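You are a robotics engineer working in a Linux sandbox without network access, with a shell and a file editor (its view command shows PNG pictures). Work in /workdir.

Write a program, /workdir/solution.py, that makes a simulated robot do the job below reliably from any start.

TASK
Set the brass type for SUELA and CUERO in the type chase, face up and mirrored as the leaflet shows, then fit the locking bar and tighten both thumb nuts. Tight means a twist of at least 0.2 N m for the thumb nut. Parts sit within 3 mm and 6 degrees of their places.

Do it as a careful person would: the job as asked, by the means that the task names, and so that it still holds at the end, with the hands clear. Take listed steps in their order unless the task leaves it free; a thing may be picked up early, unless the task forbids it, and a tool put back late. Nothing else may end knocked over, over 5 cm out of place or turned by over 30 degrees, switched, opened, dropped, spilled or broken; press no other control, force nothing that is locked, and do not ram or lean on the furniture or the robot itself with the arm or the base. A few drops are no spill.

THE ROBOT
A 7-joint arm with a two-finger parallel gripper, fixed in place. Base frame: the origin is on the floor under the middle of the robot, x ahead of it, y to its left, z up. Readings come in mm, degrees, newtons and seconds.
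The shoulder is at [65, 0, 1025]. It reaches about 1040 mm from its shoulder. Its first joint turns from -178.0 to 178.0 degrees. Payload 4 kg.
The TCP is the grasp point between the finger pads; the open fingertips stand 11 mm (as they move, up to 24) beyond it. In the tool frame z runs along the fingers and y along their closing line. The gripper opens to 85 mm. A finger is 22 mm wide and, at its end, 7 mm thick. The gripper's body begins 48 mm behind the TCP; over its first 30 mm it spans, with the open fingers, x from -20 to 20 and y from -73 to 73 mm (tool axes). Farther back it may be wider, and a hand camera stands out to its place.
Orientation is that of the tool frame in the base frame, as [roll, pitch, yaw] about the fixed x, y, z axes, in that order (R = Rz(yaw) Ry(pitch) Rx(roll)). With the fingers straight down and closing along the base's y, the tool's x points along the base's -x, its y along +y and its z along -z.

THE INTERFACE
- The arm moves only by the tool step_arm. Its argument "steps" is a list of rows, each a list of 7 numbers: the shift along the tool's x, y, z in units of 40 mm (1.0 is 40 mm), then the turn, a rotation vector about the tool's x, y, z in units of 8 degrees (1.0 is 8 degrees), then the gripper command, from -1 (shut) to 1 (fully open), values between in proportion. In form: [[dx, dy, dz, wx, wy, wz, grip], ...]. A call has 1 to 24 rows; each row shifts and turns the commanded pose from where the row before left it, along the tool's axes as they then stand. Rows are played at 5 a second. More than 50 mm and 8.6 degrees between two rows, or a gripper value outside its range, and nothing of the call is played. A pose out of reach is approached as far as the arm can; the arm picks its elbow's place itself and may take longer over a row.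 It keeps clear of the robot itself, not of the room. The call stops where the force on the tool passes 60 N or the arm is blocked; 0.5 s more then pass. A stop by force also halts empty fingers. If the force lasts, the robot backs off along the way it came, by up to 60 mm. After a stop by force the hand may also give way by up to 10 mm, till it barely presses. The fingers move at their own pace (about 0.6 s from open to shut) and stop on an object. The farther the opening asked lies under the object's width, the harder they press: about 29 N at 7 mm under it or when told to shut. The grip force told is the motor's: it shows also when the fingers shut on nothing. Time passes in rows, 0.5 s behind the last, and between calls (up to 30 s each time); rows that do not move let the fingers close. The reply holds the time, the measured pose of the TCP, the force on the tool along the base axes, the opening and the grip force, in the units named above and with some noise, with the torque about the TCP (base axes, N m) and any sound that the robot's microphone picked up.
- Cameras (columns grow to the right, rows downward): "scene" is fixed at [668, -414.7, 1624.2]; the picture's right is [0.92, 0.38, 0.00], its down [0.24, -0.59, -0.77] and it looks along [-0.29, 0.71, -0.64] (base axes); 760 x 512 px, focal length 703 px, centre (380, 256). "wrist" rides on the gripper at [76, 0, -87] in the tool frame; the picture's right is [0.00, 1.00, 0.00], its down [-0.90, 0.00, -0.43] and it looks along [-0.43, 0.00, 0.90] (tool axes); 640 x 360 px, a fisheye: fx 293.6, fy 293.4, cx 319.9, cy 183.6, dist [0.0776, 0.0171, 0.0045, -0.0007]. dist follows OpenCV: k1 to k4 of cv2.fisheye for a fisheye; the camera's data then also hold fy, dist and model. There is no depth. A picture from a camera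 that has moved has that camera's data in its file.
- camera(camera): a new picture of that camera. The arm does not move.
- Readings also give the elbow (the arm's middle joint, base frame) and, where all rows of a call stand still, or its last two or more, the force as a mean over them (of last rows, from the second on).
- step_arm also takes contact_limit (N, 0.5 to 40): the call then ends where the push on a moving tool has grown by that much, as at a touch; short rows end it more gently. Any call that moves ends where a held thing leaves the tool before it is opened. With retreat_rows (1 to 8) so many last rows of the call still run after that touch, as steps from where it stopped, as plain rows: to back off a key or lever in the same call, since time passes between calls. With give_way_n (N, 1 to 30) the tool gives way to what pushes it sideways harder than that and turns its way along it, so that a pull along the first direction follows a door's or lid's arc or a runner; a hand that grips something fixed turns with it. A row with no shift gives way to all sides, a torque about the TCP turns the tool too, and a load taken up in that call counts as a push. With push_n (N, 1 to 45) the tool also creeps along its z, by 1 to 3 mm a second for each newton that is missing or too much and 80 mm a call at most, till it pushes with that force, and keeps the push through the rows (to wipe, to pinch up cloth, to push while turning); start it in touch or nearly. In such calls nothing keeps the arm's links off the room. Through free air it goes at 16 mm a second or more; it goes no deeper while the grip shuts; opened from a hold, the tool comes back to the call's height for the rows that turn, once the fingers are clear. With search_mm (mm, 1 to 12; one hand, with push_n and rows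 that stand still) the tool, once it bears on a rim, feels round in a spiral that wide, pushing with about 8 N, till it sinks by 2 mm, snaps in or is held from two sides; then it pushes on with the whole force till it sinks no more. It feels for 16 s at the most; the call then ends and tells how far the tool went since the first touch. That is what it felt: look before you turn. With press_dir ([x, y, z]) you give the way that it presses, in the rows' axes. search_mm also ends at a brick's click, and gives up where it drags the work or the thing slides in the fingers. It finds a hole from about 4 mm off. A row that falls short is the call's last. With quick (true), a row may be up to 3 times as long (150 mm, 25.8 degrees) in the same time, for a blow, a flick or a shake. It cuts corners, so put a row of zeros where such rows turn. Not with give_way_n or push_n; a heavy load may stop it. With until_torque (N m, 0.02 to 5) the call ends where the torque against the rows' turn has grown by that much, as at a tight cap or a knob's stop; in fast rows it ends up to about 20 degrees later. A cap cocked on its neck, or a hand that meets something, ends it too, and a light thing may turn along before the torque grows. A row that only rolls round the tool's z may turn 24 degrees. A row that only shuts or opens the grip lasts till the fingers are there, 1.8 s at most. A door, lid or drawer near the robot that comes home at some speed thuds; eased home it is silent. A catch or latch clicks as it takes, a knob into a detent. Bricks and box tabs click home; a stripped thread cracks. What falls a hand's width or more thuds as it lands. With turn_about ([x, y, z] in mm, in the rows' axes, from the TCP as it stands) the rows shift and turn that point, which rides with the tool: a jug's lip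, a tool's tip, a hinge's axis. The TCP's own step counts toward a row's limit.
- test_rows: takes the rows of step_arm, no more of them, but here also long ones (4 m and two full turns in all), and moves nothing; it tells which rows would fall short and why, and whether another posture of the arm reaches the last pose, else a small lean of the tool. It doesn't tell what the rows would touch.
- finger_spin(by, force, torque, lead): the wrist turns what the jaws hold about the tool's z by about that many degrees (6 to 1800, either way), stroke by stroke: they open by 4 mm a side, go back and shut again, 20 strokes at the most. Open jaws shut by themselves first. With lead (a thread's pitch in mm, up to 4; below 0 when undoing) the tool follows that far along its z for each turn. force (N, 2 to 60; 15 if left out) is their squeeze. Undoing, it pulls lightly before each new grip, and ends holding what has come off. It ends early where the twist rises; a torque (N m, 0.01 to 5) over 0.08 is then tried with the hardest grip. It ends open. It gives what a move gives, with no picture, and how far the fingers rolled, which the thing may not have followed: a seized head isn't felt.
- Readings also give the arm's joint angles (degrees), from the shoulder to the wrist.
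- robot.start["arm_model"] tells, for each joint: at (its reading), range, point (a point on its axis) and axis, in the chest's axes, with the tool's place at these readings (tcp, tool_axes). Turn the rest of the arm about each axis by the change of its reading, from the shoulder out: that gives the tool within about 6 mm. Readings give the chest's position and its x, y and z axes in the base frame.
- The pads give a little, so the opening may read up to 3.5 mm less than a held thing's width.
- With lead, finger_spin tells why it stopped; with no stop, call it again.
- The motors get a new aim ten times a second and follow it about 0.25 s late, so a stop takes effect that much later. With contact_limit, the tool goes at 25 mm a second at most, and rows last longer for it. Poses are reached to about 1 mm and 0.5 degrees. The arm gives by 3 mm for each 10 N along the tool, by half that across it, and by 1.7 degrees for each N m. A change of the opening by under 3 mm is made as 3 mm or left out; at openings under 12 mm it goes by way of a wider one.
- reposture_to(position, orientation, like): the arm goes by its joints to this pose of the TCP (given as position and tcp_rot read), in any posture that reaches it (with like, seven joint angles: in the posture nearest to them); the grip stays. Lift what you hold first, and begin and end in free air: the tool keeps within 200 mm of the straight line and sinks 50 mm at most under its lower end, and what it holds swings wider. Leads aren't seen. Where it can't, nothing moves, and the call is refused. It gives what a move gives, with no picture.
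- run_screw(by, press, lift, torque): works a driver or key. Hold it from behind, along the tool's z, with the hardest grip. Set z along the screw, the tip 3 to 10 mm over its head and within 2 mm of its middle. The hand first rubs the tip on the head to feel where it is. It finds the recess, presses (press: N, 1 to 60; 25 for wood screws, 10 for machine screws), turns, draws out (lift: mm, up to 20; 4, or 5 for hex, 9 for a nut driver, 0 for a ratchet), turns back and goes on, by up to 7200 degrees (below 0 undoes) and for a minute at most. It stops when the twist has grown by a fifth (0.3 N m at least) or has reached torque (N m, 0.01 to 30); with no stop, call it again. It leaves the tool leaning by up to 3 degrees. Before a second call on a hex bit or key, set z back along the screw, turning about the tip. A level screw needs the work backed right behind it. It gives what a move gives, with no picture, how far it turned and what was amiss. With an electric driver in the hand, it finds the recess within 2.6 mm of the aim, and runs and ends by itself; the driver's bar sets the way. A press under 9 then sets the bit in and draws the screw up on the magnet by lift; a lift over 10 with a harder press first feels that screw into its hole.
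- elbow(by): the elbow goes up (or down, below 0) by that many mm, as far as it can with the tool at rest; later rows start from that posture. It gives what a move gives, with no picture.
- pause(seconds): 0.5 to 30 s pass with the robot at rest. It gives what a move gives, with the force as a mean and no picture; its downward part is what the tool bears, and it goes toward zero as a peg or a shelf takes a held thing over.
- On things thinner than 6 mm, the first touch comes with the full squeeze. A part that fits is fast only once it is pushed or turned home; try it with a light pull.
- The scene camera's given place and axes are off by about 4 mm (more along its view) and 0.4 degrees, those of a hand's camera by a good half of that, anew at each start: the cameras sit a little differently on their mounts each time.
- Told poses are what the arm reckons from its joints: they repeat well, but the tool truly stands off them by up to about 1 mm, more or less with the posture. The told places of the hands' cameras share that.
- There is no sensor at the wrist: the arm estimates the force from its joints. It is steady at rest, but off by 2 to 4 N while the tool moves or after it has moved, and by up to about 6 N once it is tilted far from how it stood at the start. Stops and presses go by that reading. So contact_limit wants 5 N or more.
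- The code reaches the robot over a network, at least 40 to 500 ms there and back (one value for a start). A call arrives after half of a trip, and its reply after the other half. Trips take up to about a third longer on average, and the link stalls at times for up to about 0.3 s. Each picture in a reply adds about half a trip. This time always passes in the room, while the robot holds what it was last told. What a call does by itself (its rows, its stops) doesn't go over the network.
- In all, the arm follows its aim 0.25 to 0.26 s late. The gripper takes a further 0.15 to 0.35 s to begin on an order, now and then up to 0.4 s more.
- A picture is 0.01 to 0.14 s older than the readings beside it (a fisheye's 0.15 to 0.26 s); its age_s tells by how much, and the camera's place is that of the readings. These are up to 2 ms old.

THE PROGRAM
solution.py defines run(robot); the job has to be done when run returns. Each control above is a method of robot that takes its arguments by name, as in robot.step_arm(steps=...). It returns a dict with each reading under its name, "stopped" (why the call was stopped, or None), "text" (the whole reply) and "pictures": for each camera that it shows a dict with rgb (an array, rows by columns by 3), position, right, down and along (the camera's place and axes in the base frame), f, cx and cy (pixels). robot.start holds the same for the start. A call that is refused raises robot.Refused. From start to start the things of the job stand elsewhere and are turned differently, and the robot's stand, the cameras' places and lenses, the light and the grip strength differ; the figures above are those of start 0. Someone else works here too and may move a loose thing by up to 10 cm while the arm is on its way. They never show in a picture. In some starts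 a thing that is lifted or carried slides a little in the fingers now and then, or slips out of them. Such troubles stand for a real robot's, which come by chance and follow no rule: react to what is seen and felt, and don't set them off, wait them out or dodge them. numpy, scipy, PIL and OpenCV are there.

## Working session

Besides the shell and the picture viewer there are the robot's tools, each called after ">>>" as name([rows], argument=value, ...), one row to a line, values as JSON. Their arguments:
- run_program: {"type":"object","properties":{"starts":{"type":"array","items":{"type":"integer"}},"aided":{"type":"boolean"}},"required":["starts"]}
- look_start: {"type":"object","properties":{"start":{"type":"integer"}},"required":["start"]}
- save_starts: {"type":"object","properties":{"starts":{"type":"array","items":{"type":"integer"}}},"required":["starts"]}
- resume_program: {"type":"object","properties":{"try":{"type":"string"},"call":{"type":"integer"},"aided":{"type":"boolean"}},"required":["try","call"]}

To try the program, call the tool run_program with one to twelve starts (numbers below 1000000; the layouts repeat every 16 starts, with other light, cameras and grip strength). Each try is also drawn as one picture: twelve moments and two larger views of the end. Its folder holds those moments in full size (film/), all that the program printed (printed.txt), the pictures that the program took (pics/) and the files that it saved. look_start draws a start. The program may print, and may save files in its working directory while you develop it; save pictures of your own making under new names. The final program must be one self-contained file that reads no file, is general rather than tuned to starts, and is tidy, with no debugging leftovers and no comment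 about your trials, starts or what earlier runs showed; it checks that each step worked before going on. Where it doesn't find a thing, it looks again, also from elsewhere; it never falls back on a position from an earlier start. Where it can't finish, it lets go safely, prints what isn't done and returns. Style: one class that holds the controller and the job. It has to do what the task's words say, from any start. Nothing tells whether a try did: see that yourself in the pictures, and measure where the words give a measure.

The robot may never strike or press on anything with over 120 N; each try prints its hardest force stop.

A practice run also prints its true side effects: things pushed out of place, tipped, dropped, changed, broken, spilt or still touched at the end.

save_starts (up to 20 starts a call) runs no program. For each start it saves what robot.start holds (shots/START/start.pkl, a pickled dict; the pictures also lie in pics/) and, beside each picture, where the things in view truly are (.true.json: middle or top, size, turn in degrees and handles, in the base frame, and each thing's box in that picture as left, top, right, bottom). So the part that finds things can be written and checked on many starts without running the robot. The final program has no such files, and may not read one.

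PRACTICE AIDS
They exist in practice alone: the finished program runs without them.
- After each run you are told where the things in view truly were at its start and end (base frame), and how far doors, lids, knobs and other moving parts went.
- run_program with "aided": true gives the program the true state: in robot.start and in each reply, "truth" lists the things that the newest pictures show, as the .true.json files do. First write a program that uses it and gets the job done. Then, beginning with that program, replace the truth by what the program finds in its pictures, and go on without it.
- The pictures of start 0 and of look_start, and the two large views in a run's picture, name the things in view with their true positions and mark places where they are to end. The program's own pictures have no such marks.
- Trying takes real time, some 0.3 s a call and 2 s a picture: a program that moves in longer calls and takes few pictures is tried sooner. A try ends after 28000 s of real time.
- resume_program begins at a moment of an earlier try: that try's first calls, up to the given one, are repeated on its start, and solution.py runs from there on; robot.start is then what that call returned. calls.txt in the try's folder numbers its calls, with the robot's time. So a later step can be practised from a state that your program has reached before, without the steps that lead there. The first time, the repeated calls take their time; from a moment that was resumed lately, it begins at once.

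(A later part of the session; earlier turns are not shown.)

View /workdir/dev/scene_0.png

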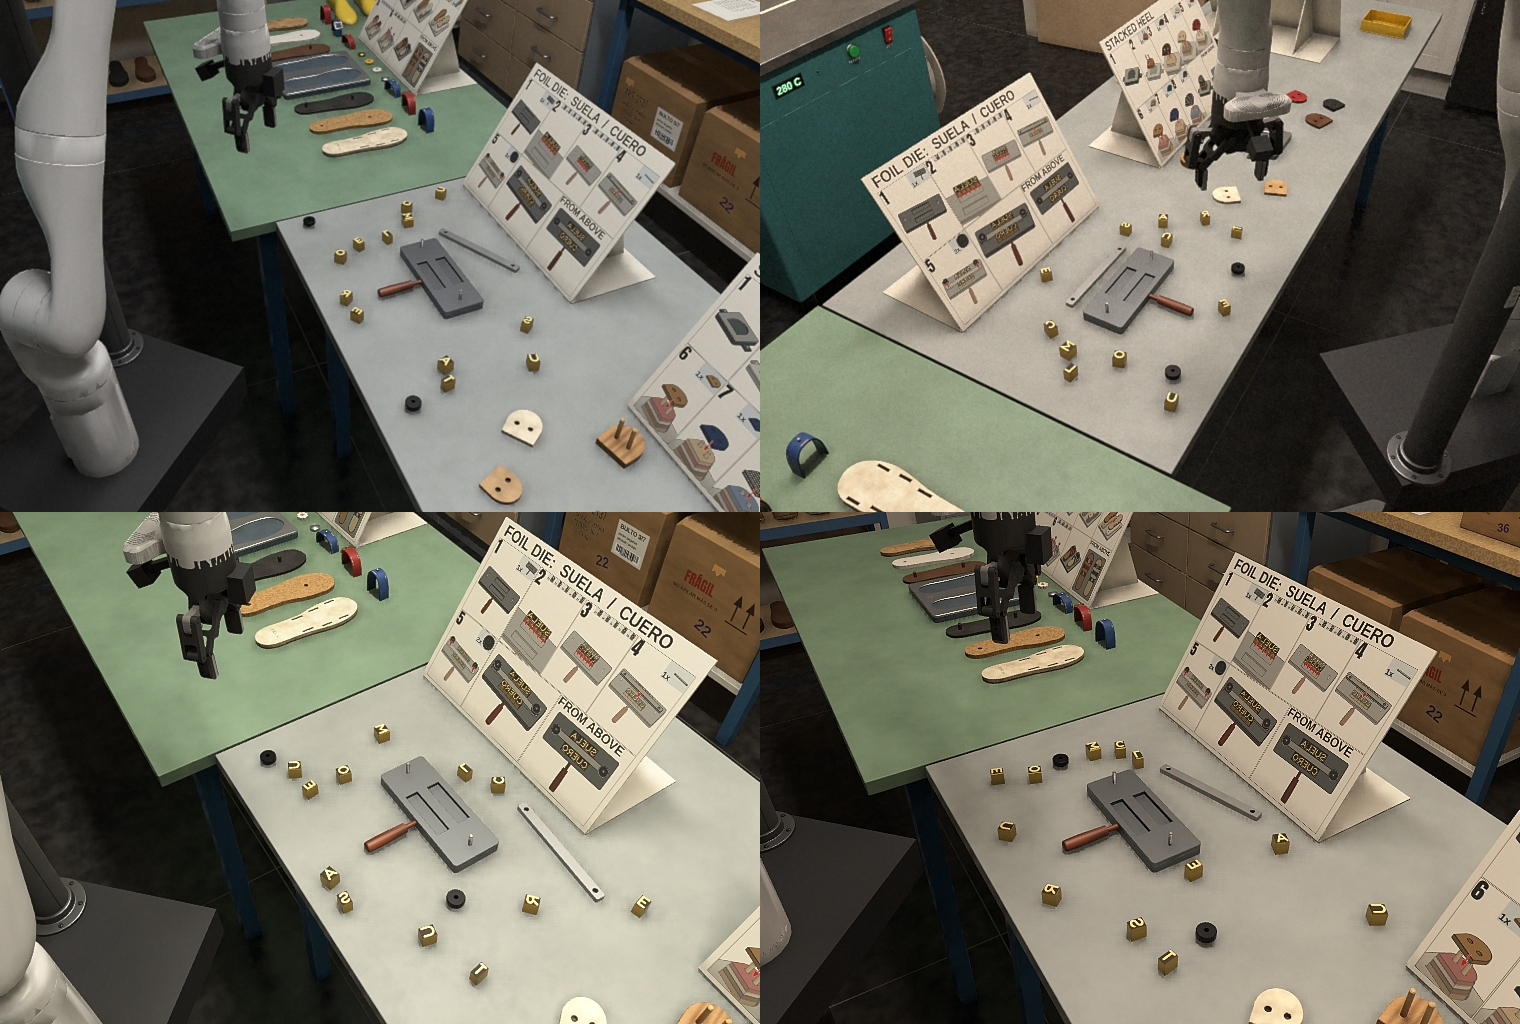

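View /workdir/dev/scene_1.png

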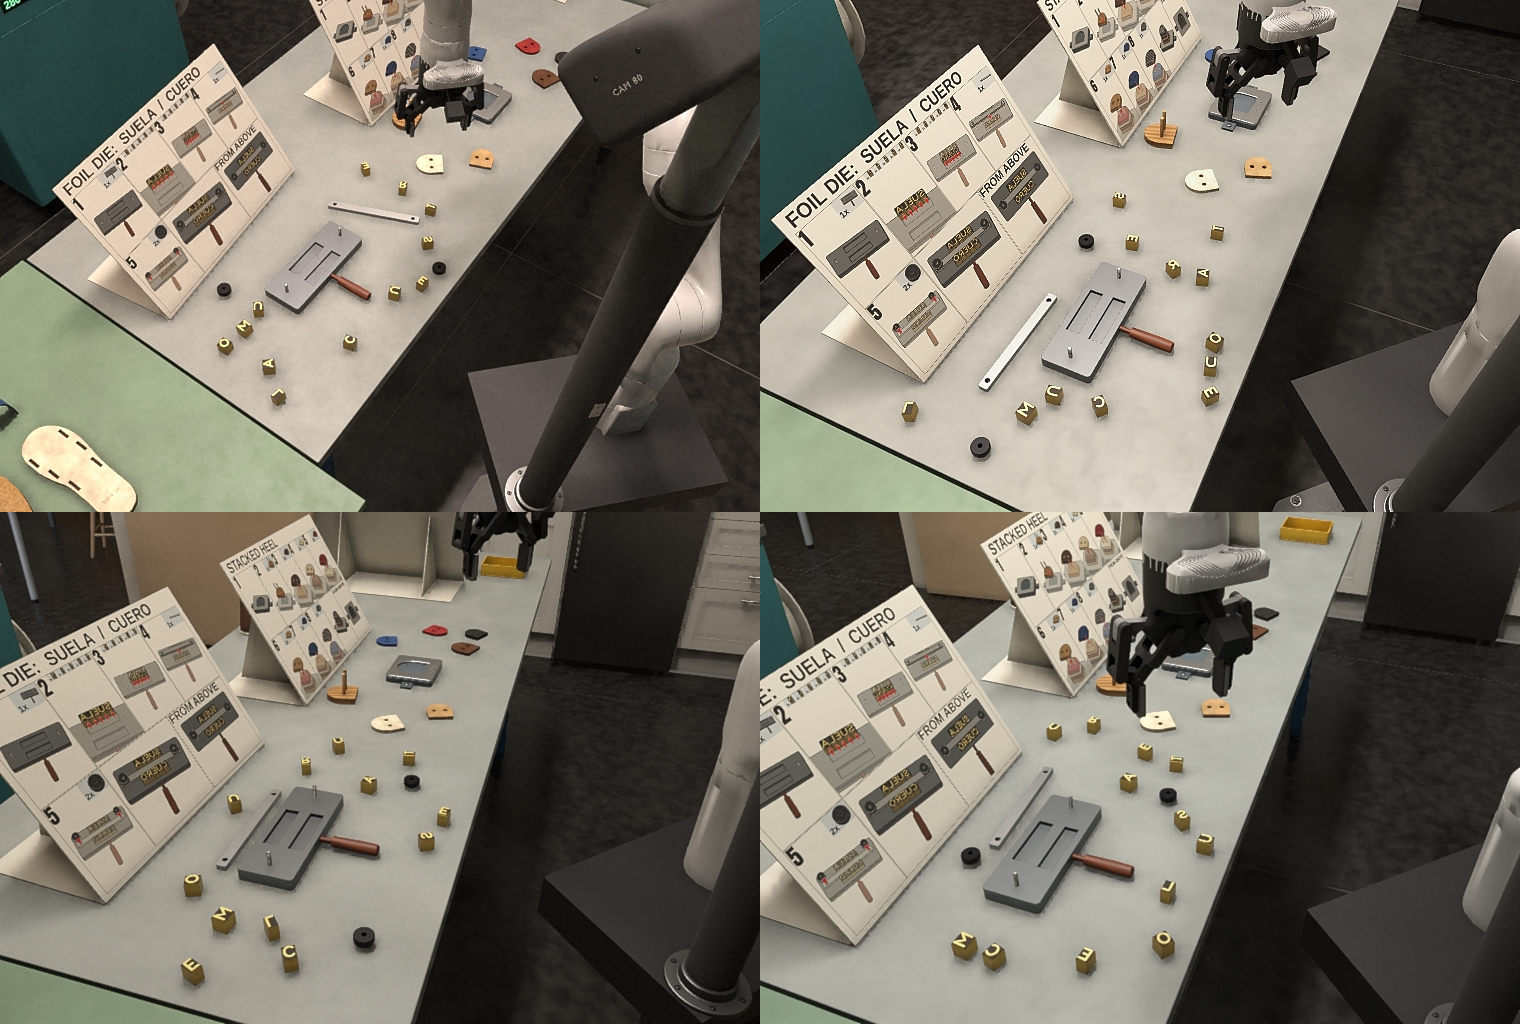

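View /workdir/dev/scene_2.png

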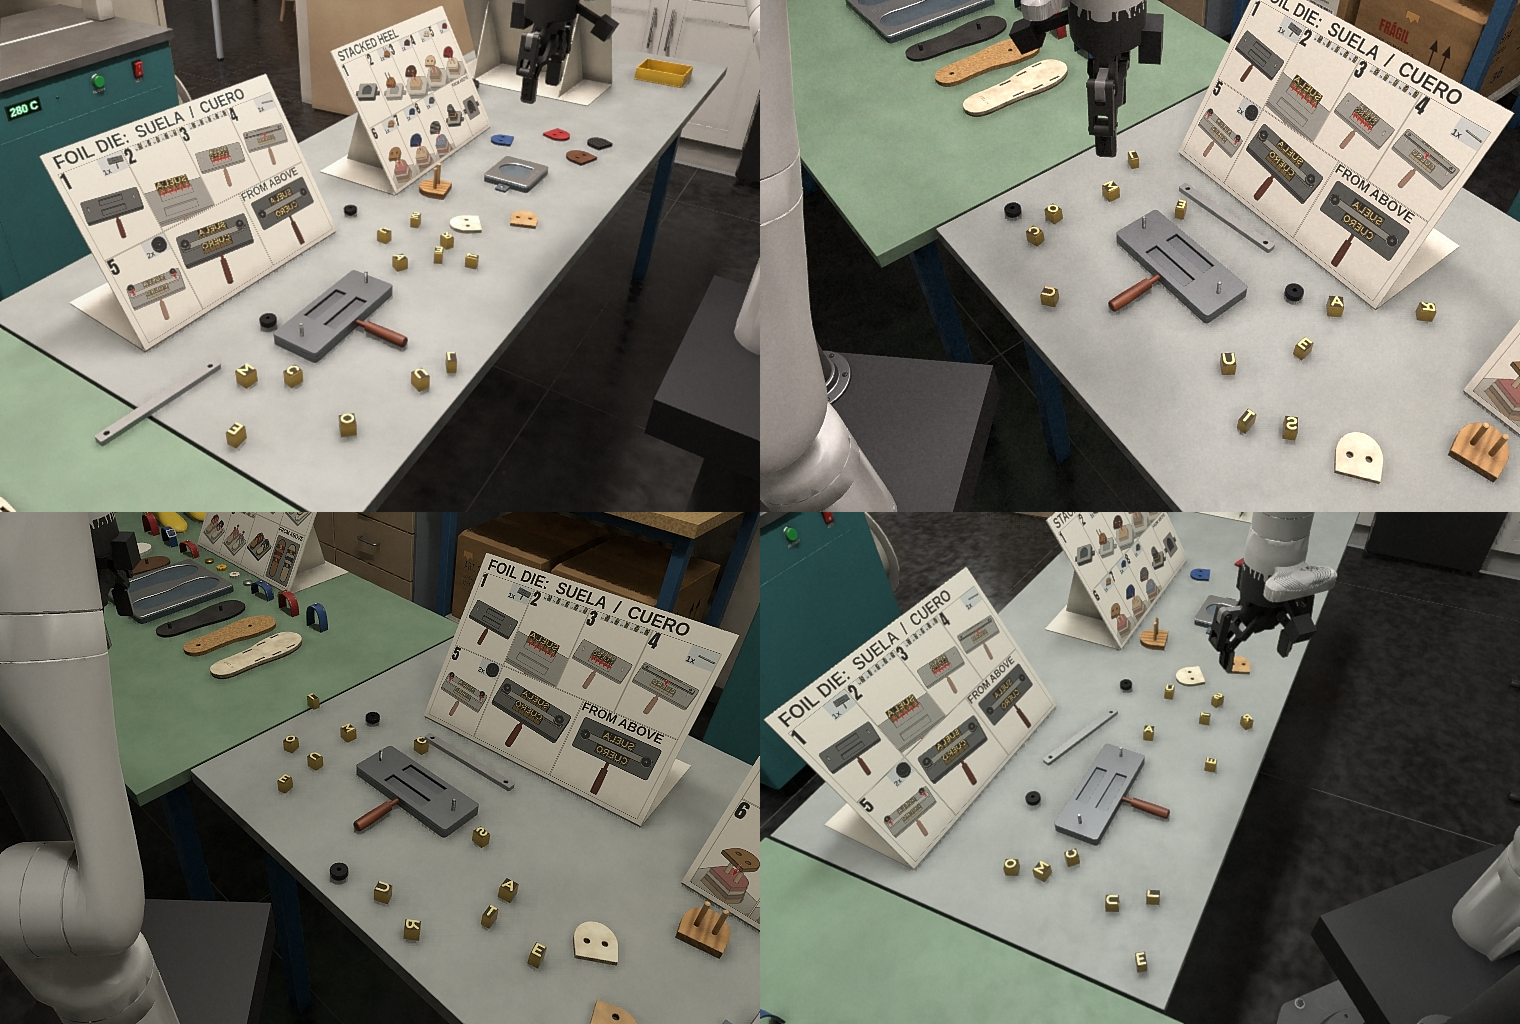

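View /workdir/dev/scene_3.png

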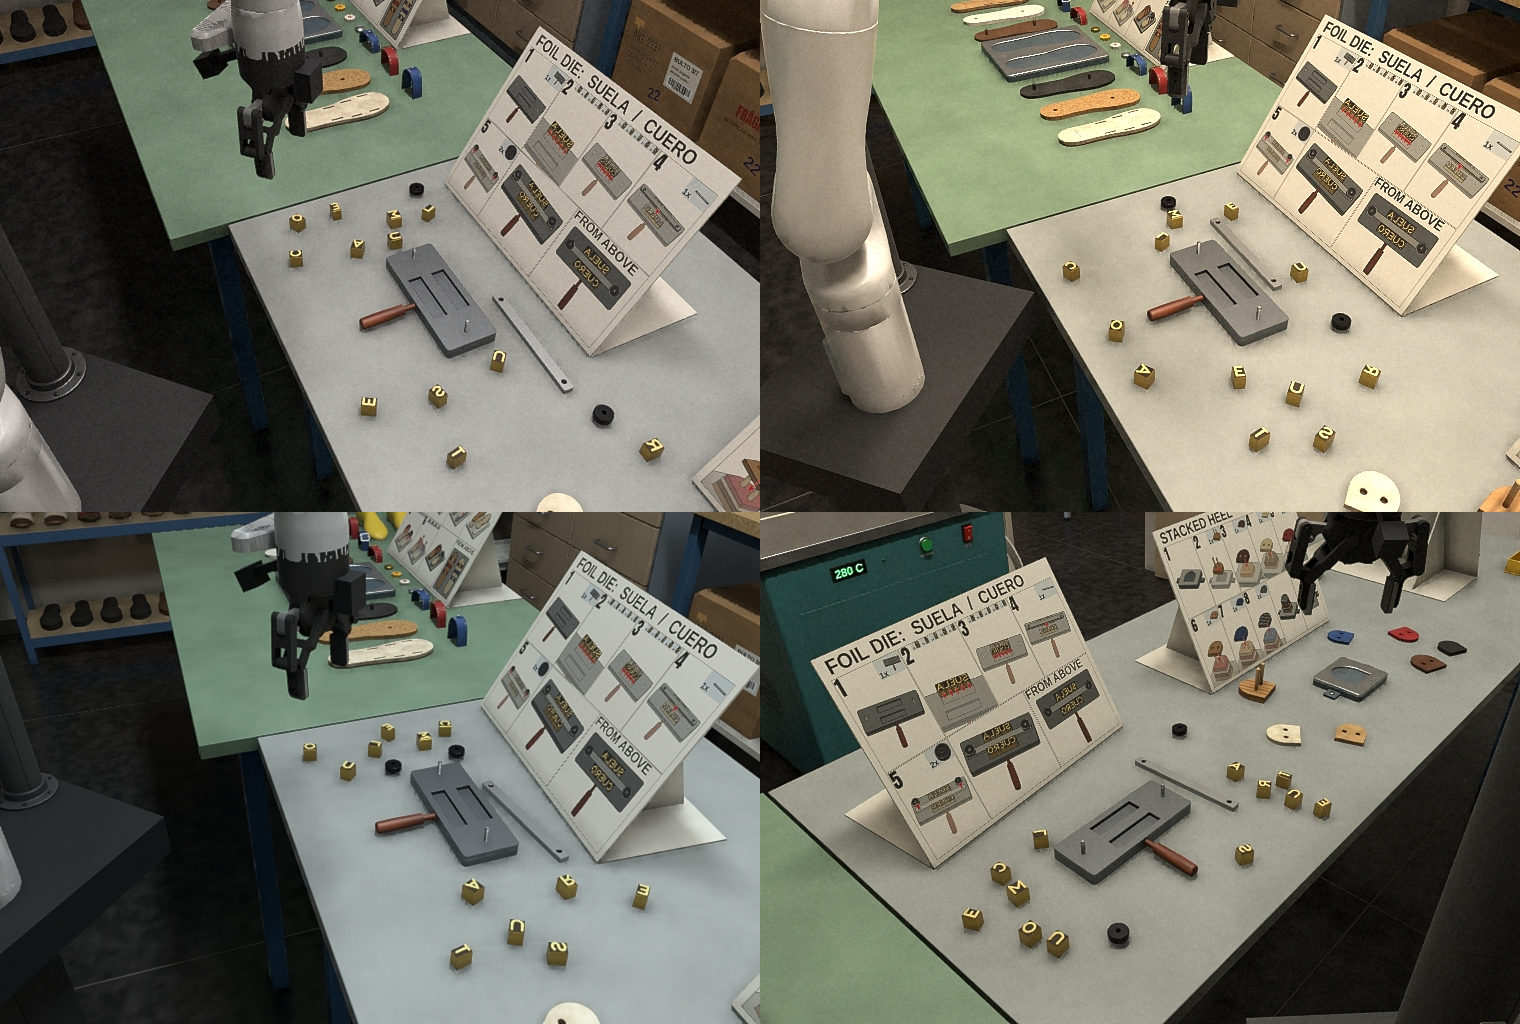

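```bash
cd /workdir; cat > dev/base.py <<'E'
import numpy as np, cv2, pickle, time, os
from scipy.spatial.transform import Rotation as Rot
def down(yaw):
    """fingers down, tool x along the heading yaw (deg)"""
    a=np.radians(yaw); x=np.array([np.cos(a),np.sin(a),0]); z=np.array([0,0,-1.0])
    return np.column_stack([x,np.cross(z,x),z])
class B:
    def __init__(s,robot):
        s.r=robot; s.grip=1.0; s.take(robot.start); s.log=[]
    def take(s,rep):
        s.rep=rep; s.p=np.array(rep['position'],float); s.R=Rot.from_euler('xyz',rep['tcp_rot'],degrees=True).as_matrix()
    def rows(s,p,R,step=45,turn=8):
        p=np.array(p,float); w=Rot.from_matrix(s.R.T@R).as_rotvec()
        n=max(1,int(np.ceil(np.linalg.norm(p-s.p)/step)),int(np.ceil(np.degrees(np.linalg.norm(w))/turn)))
        out=[];Rc=s.R
        for i in range(n):
            out.append([*(Rc.T@(p-s.p)/n/40),*(np.degrees(w)/n/8),s.grip]); Rc=Rc@Rot.from_rotvec(w/n).as_matrix()
        return [[float(v) for v in r] for r in out]
    def go(s,p,R,step=45,turn=8,**k):
        rows=s.rows(p,R,step,turn)
        for i in range(0,len(rows),24):
            s.take(s.r.step_arm(steps=rows[i:i+24],**k))
        print('go',np.round(p,1),'->',s.p,s.rep['tcp_rot'],'F',s.rep['force'],s.rep['stopped'],'t',s.rep['t'],'J',s.rep['joint angles'],list(s.rep.get('pictures',{})))
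    def snap(s,name,cam='wrist'):
        rep=s.r.camera(camera=cam); s.log.append((name,rep)); pickle.dump(s.log,open('log.pkl','wb')); return rep
E
cat dev/base.py > solution.py; cat >> solution.py <<'E'
def run(robot):
    b=B(robot); print(os.getcwd(), os.listdir('.'), os.path.exists('/workdir/dev'))
    T={t['name']:t for t in robot.start['truth']}
    print(robot.start['truth'])
    c=np.array(T['type chase']['centre']); ya=np.radians(T['type chase']['yaw'])
    u=np.array([np.cos(ya),np.sin(ya),0]); v=np.array([-u[1],u[0],0])
    c=c+v*37.5; c[2]=0; Z=np.array([0,0,1.])
    R=down(T['type chase']['yaw']+270)
    b.go(c-v*80+Z*1000,R); print(b.rep['text']); print({k:v for k,v in b.rep.items() if k not in('pictures','text','truth')})
    b.snap('a'); print(b.log[-1][1]['text'])
    b.go(c-v*20+Z*900,R); b.snap('b')
    b.go(c+Z*840,R); b.snap('c')
    b.go(c+Z*810,R); b.snap('d')
    b.go(c+Z*810+u*60,R); b.snap('e')
    b.go(c+Z*810-u*60,R); b.snap('f')
    b.go(c+Z*900,R)
    R2=R@Rot.from_euler('y',-25,degrees=True).as_matrix()
    b.go(c+Z*900+v*60,R2); b.snap('g')
    b.go(c+Z*850+v*110+u*120,R2); b.snap('h')
    b.go(c+Z*850+v*110-u*0,R2); b.snap('i')
    b.go(c+Z*850+v*110-u*120,R2); b.snap('j')
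    b.go(c+Z*930+v*130-u*60,R2); b.snap('k')
    b.go(c+Z*930+v*130+u*90,R2); b.snap('l')
    b.snap('s','scene')
E
```

```text
(no output)
```

>>> run_program(starts=[0], aided=true)

```text
start 0: the program ran to its end; ended at 18 s after 26 calls; force stops 0; side effects: none; picture: runs/003_start0/film.png
truly, at the start (base frame, mm): letter s type middle [574.0, 483.0, 752.0], turned 168.0 degrees; letter u type middle [308.0, 806.0, 752.0], turned 86.0 degrees; letter e type middle [291.0, 390.0, 752.0], turned 78.0 degrees; letter l type middle [258.0, 618.0, 752.0], turned -124.0 degrees; letter a type middle [472.0, 340.0, 752.0], turned -30.0 degrees; letter c type middle [258.0, 729.0, 752.0], turned -94.0 degrees; letter u type middle [604.0, 401.0, 752.0], turned 29.0 degrees; letter e type middle [214.0, 574.0, 752.0], turned -117.0 degrees; letter r type middle [255.0, 425.0, 752.0], turned -8.0 degrees; letter o type middle [197.0, 526.0, 752.0], turned 90.0 degrees; locking bar middle [436.0, 658.0, 744.0], turned -18.0 degrees; thumb nut middle [88.0, 608.0, 747.0], turned 54.0 degrees; thumb nut middle [450.0, 247.0, 747.0], turned 152.0 degrees; letter m type middle [276.0, 686.0, 752.0], turned -51.0 degrees; type chase middle [362.0, 518.0, 760.0], turned -45.0 degrees
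truly, at the end (base frame, mm): letter s type middle [574.0, 483.0, 752.0], turned 168.0 degrees; letter u type middle [308.0, 806.0, 752.0], turned 86.0 degrees; letter e type middle [291.0, 390.0, 752.0], turned 78.0 degrees; letter l type middle [258.0, 618.0, 752.0], turned -124.0 degrees; letter a type middle [472.0, 340.0, 752.0], turned -30.0 degrees; letter c type middle [258.0, 729.0, 752.0], turned -94.0 degrees; letter u type middle [604.0, 401.0, 752.0], turned 29.0 degrees; letter e type middle [214.0, 574.0, 752.0], turned -117.0 degrees; letter r type middle [255.0, 425.0, 752.0], turned -8.0 degrees; letter o type middle [197.0, 526.0, 752.0], turned 90.0 degrees; locking bar middle [436.0, 658.0, 744.0], turned -18.0 degrees; thumb nut middle [88.0, 608.0, 747.0], turned 54.0 degrees; thumb nut middle [450.0, 247.0, 747.0], turned 152.0 degrees; leaflet middle [554.0, 791.0, 873.0], turned -45.0 degrees; type chase middle [362.0, 518.0, 760.0], turned -45.0 degrees; letter t type middle [488.0, 304.0, 752.0], turned -35.0 degrees
5.1, 62.5, 15.2, 81.8, 154.3]
elbow: [238.0, 192.0, 1354.1]
joints allow a turn about the tool's z of: [360.0, -30.0]
chest position: [0.1, -0.2, 1024.8]
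chest axes: [[1.0, -0.0001, 0.0], [0.0001, 1.0, 0.0], [0.0, 0.0, 1.0]]
{'stopped': None, 't': 1.8, 'position': [332.5, 488.0, 1000.0], 'tcp_rot': [179.8, -0.4, -134.9], 'force': [0.2, -0.8, -1.3], 'wrist_torque': [0.17, -0.04, -0.08], 'opening': 85.3, 'finger_force': 0.1, 'joint angles': [48.5, 38.9, -25.1, 62.5, 15.2, 81.8, 154.3], 'elbow': [238.0, 192.0, 1354.1], "joints allow a turn about the tool's z of": [360.0, -30.0], 'chest position': [0.1, -0.2, 1024.8], 'chest axes': [[1.0, -0.0001, 0.0], [0.0001, 1.0, 0.0], [0.0, 0.0, 1.0]]}
taken
go [374.4 530.4 900. ] -> [374.6 531.1 901.4] [-179.6, 0.1, -135.2] F [-0.2, -0.1, 0.8] None t 3.0 J [50.5, 50.7, -21.5, 57.6, 17.5, 74.5, 155.6] []
go [388.5 544.5 840. ] -> [388.6 544.5 839.8] [179.9, 0.3, -134.7] F [0.6, -1.0, -1.2] None t 4.1 J [50.2, 56.7, -21.2, 56.9, 18.9, 69.1, 156.1] []
go [388.5 544.5 810. ] -> [388.8 544.6 809.6] [179.7, -0.1, -135.2] F [-1.3, -0.6, -1.5] None t 5.1 J [50.1, 58.9, -21.0, 57.9, 19.3, 66.2, 155.5] []
go [430.9 502.1 810. ] -> [430.8 501.7 810.4] [-180.0, 0.2, -135.1] F [-0.3, -1.9, -0.9] None t 6.2 J [44.1, 57.0, -21.5, 62.2, 20.1, 63.9, 159.5] []
go [346.1 586.9 810. ] -> [345.9 586.6 809.5] [-179.5, 0.1, -135.2] F [-0.2, -1.2, -0.8] None t 7.5 J [56.4, 61.4, -21.0, 52.3, 20.3, 69.4, 150.5] []
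go [388.5 544.5 900. ] -> [388.3 545.5 899.7] [179.6, -0.3, -134.9] F [-1.2, -1.5, -1.3] None t 8.8 J [50.6, 53.9, -21.5, 50.9, 17.2, 77.8, 157.6] []
go [430.9 586.9 900. ] -> [431.1 587.3 900.2] [-179.9, 24.9, -134.5] F [-1.2, -2.1, -0.9] None t 10.1 J [52.2, 45.0, -15.7, 74.0, 27.7, 40.7, 146.6] []
go [551.2 537.4 850. ] -> [551.  536.9 850.4] [180.0, 25.0, -134.9] F [0.0, 0.4, 0.1] None t 11.6 J [38.4, 52.7, -19.9, 69.2, 28.2, 37.2, 158.6] []
go [466.3 622.3 850. ] -> [467.8 621.9 849.2] [-179.6, 25.0, -135.0] F [0.0, -1.3, -1.4] None t 12.8 J [52.7, 54.5, -14.6, 63.8, 28.1, 40.9, 148.2] []
go [381.4 707.2 850. ] -> [381.3 707.4 850.4] [179.6, 25.2, -135.3] F [0.4, -1.7, -1.3] None t 14.5 J [64.5, 59.9, -13.3, 51.2, 28.6, 49.0, 140.8] []
go [438.  678.9 930. ] -> [438.1 678.9 930.5] [179.9, 24.9, -135.3] F [0.3, -1.7, -1.3] None t 15.9 J [58.3, 55.9, -17.0, 45.1, 26.5, 58.4, 150.0] []
go [544.1 572.8 930. ] -> [544.7 573.2 930.2] [-179.9, 24.9, -134.7] F [0.0, -0.5, 0.0] None t 17.5 J [42.7, 51.0, -19.4, 56.4, 23.1, 50.9, 162.4] []
```

```bash
cd /workdir; ls -R runs/003_start0 | head -70; head -c 1500 runs/003_start0/printed.txt; echo; cat runs/003_start0/calls.txt | head -8; python3 - <<'E'
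import pickle, numpy as np, cv2
L=dict(pickle.load(open('runs/003_start0/log.pkl','rb')))
def im(n,f=1.0): return cv2.resize(L[n]['pictures']['wrist']['rgb'][...,::-1],None,fx=f,fy=f,interpolation=cv2.INTER_CUBIC)
cv2.imwrite('dev/v.png',np.vstack([np.hstack([im('a'),im('b')]),np.hstack([im('c'),im('d')]),np.hstack([im('e'),im('f')])]))
cv2.imwrite('dev/v2.png',np.vstack([np.hstack([im('g'),im('h')]),np.hstack([im('i'),im('j')]),np.hstack([im('k'),im('l')])]))
E
```

```text
runs/003_start0:
calls.txt
film
film.png
log.pkl
pics
printed.txt
solution.py

runs/003_start0/film:
00_0s.png
01_0s.png
02_5s.png
03_5s.png
04_10s.png
05_10s.png
06_16s.png
07_16s.png
08_18s.png
09_18s.png
10_18s.png
11_18s.png

runs/003_start0/pics:
000_scene.json
000_scene.png
000_wrist.json
000_wrist.png
002_wrist.json
002_wrist.png
004_wrist.json
004_wrist.png
006_wrist.json
006_wrist.png
009_wrist.json
009_wrist.png
011_wrist.json
011_wrist.png
013_wrist.json
013_wrist.png
017_wrist.json
017_wrist.png
019_wrist.json
019_wrist.png
021_wrist.json
021_wrist.png
023_wrist.json
023_wrist.png
026_wrist.json
026_wrist.png
028_wrist.json
028_wrist.png
029_scene.json
029_scene.png
/workdir/runs/003_start0 ['.link', 'solution.py', 'printed.txt', 'pics'] True
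[{'name': 'letter s type', 'centre': [574.0, 483.0, 752.0], 'size': [15.0, 20.0, 23.0], 'yaw': 168.0, 'tilt': 0, 'foot_top_z': [740.0, 763.0]}, {'name': 'letter u type', 'centre': [308.0, 806.0, 752.0], 'size': [17.0, 20.0, 23.0], 'yaw': 86.0, 'tilt': 0, 'foot_top_z': [740.0, 763.0]}, {'name': 'letter e type', 'centre': [291.0, 390.0, 752.0], 'size': [14.0, 20.0, 23.0], 'yaw': 78.0, 'tilt': 0, 'foot_top_z': [740.0, 763.0]}, {'name': 'letter l type', 'centre': [258.0, 618.0, 752.0], 'size': [13.0, 20.0, 23.0], 'yaw': -124.0, 'tilt': 0, 'foot_top_z': [740.0, 763.0]}, {'name': 'letter a type', 'centre': [472.0, 340.0, 752.0], 'size': [19.0, 20.0, 23.0], 'yaw': -30.0, 'tilt': 0, 'foot_top_z': [740.0, 763.0]}, {'name': 'letter c type', 'centre': [258.0, 729.0, 752.0], 'size': [16.0, 20.0, 23.0], 'yaw': -94.0, 'tilt': 0, 'foot_top_z': [740.0, 763.0]}, {'name': 'letter u type', 'centre': [604.0, 401.0, 752.0], 'size': [17.0, 20.0, 23.0], 'yaw': 29.0, 'tilt': 0, 'foot_top_z': [740.0, 763.0]}, {'name': 'letter e type', 'centre': [214.0, 574.0, 752.0], 'size': [14.0, 20.0, 23.0], 'yaw': -117.0, 'tilt': 0, 'foot_top_z': [740.0, 763.0]}, {'name': 'letter r type', 'centre': [255.0, 425.0, 752.0], 'size': [16.0, 20.0, 23.0], 'yaw': -8.0, 'tilt': 0, 'foot_top_z': [740.0, 763.0]}, {'name': 'letter o type', 'centre': [197.0, 526.0, 752.0], 'size': [18.0, 20.0, 23.0], 'yaw': 90.0, 'tilt': 0, 'foot_top_z': [740.0, 763
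1 1.8 s step_arm
2 1.8 s camera
3 3.0 s step_arm
4 3.1 s camera
5 4.1 s step_arm
6 4.2 s camera
7 5.1 s step_arm
8 5.2 s camera
```

View /workdir/dev/v.png

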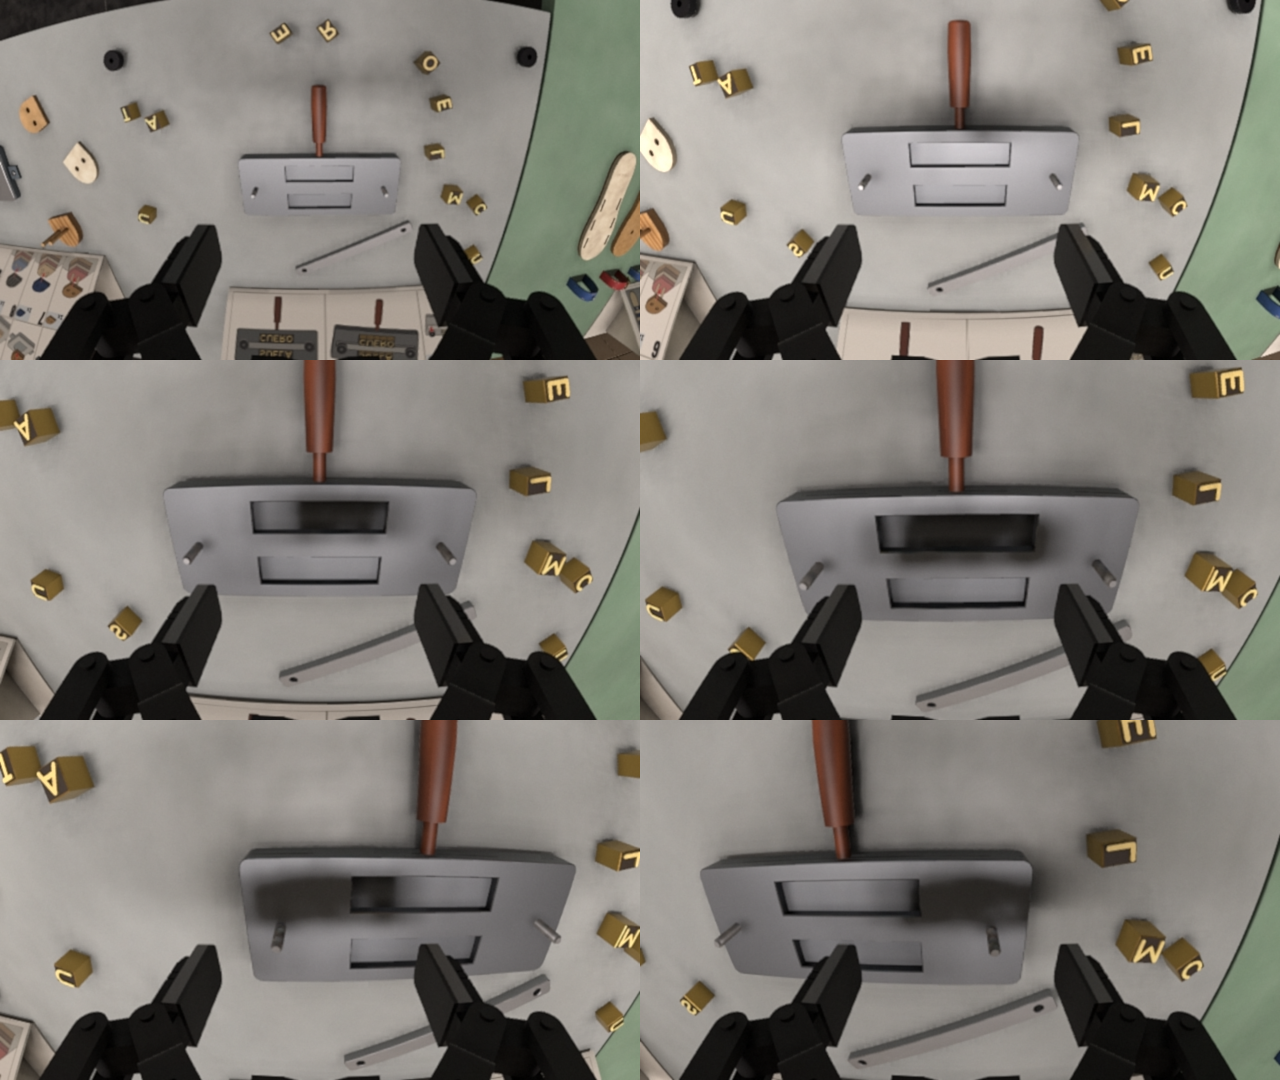

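View /workdir/dev/v2.png

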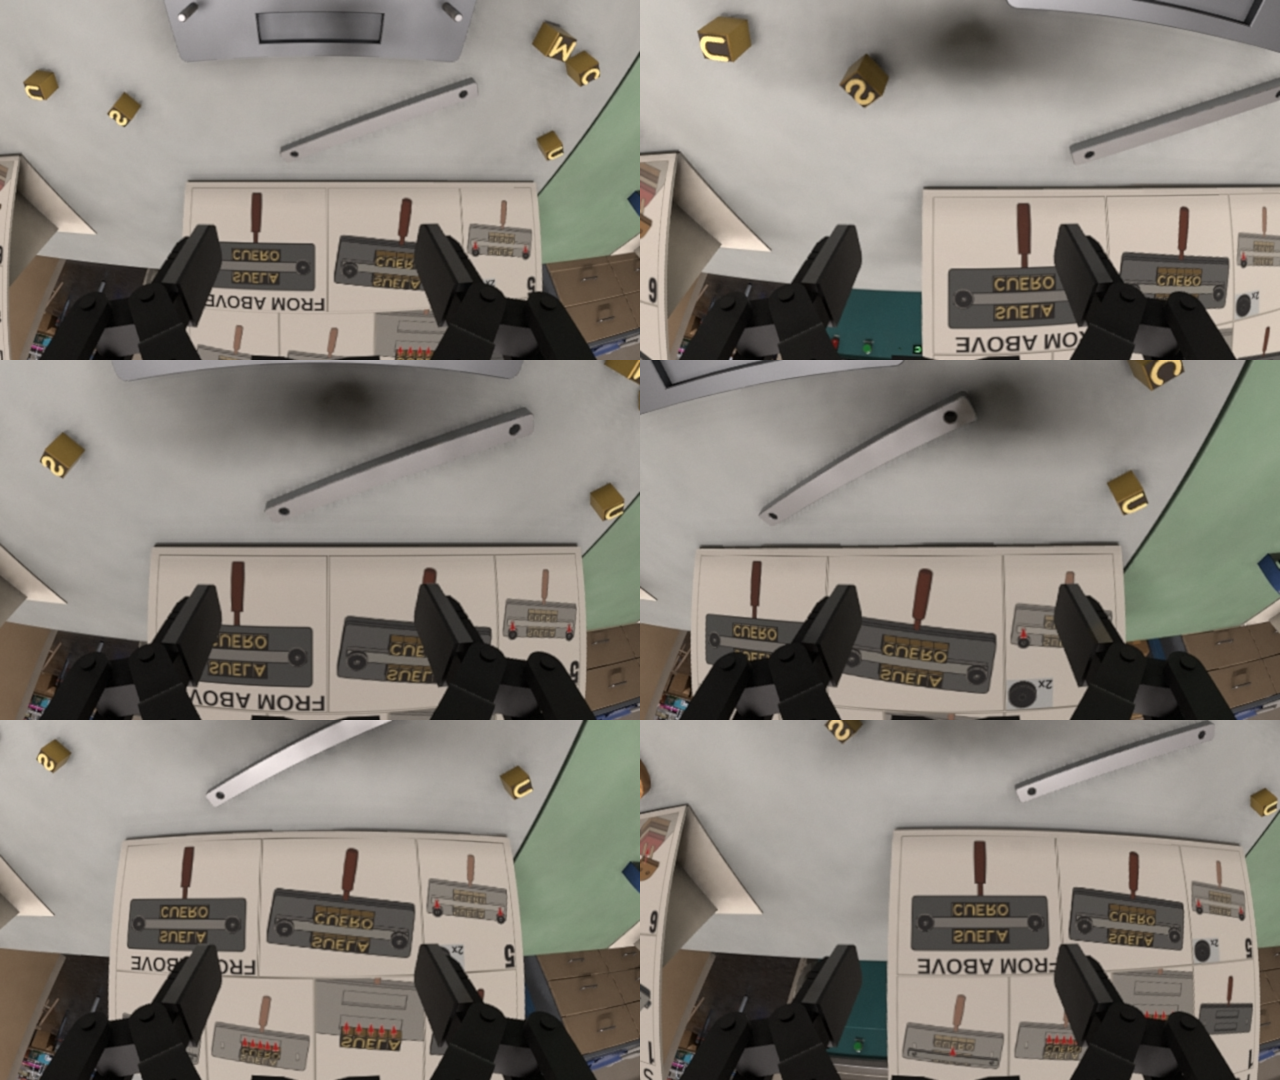

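```bash
cd /workdir; cat > dev/vis.py <<'E'
import numpy as np, cv2, pickle
def project(pic,P):
    d=np.asarray(P,float)-pic['position']
    x=d@pic['right']; y=d@pic['down']; z=d@pic['along']
    if 'dist' in pic and pic['dist'] is not None:
        r=np.hypot(x,y)+1e-9; th=np.arctan2(r,z); k=pic['dist']; t2=th*th
        s=th*(1+t2*(k[0]+t2*(k[1]+t2*(k[2]+t2*k[3]))))/r
        return np.stack([pic['cx']+pic['f']*x*s,pic['cy']+pic['fy']*y*s],-1)
    return np.stack([pic['cx']+pic['f']*x/z,pic['cy']+pic['f']*y/z],-1)
def ortho(pic,c,yaw,w,h,s,U=None,V=None):
    a=np.radians(yaw); u=np.array([np.cos(a),np.sin(a),0]); v=np.array([-u[1],u[0],0])
    if U is not None: u,v=U,V
    X,Y=np.meshgrid((np.arange(int(w*s))+.5)/s-w/2,h/2-(np.arange(int(h*s))+.5)/s)
    q=project(pic,np.asarray(c,float)+X[...,None]*u+Y[...,None]*v).astype(np.float32)
    return cv2.remap(np.ascontiguousarray(pic['rgb']),q[...,0],q[...,1],cv2.INTER_CUBIC)
def grid(im,s,step=10):
    im=im.copy(); h,w=im.shape[:2]
    for k in range(-30,31):
        x=int(round(w/2+k*step*s-.5)); y=int(round(h/2+k*step*s-.5))
        for j in range(-30,31):
            yy=int(round(h/2+j*step*s-.5))
            if 0<=x<w and 0<=yy<h: cv2.circle(im,(x,yy),1 if (k or j) else 3,(0,255,0) if (k%5 or j%5) else (255,0,0),-1)
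    return im
def save(n,im): cv2.imwrite(n,np.ascontiguousarray(im[...,::-1]) if im.ndim==3 else im)
E
python3 - <<'E'
import sys; sys.path.insert(0,'dev')
from vis import *
L=dict(pickle.load(open('runs/003_start0/log.pkl','rb')))
c=np.array([388.5,544.5,756])
ims=[grid(ortho(L[n]['pictures']['wrist'],c,-45,230,110,3.4),3.4) for n in 'bcdefg']
save('dev/v.png',np.vstack([np.hstack(ims[0:2]),np.hstack(ims[2:4]),np.hstack(ims[4:6])]))
p=L['l']['pictures']['wrist']['rgb'][::-1,::-1]; q=L['h']['pictures']['wrist']['rgb'][::-1,::-1]; k=L['i']['pictures']['wrist']['rgb'][::-1,::-1]
save('dev/v2.png',np.vstack([cv2.resize(p[0:260,20:400],None,fx=3,fy=3,interpolation=cv2.INTER_CUBIC),cv2.resize(q[0:170,0:380],None,fx=3,fy=3,interpolation=cv2.INTER_CUBIC)]))
E
```

```text
(no output)
```

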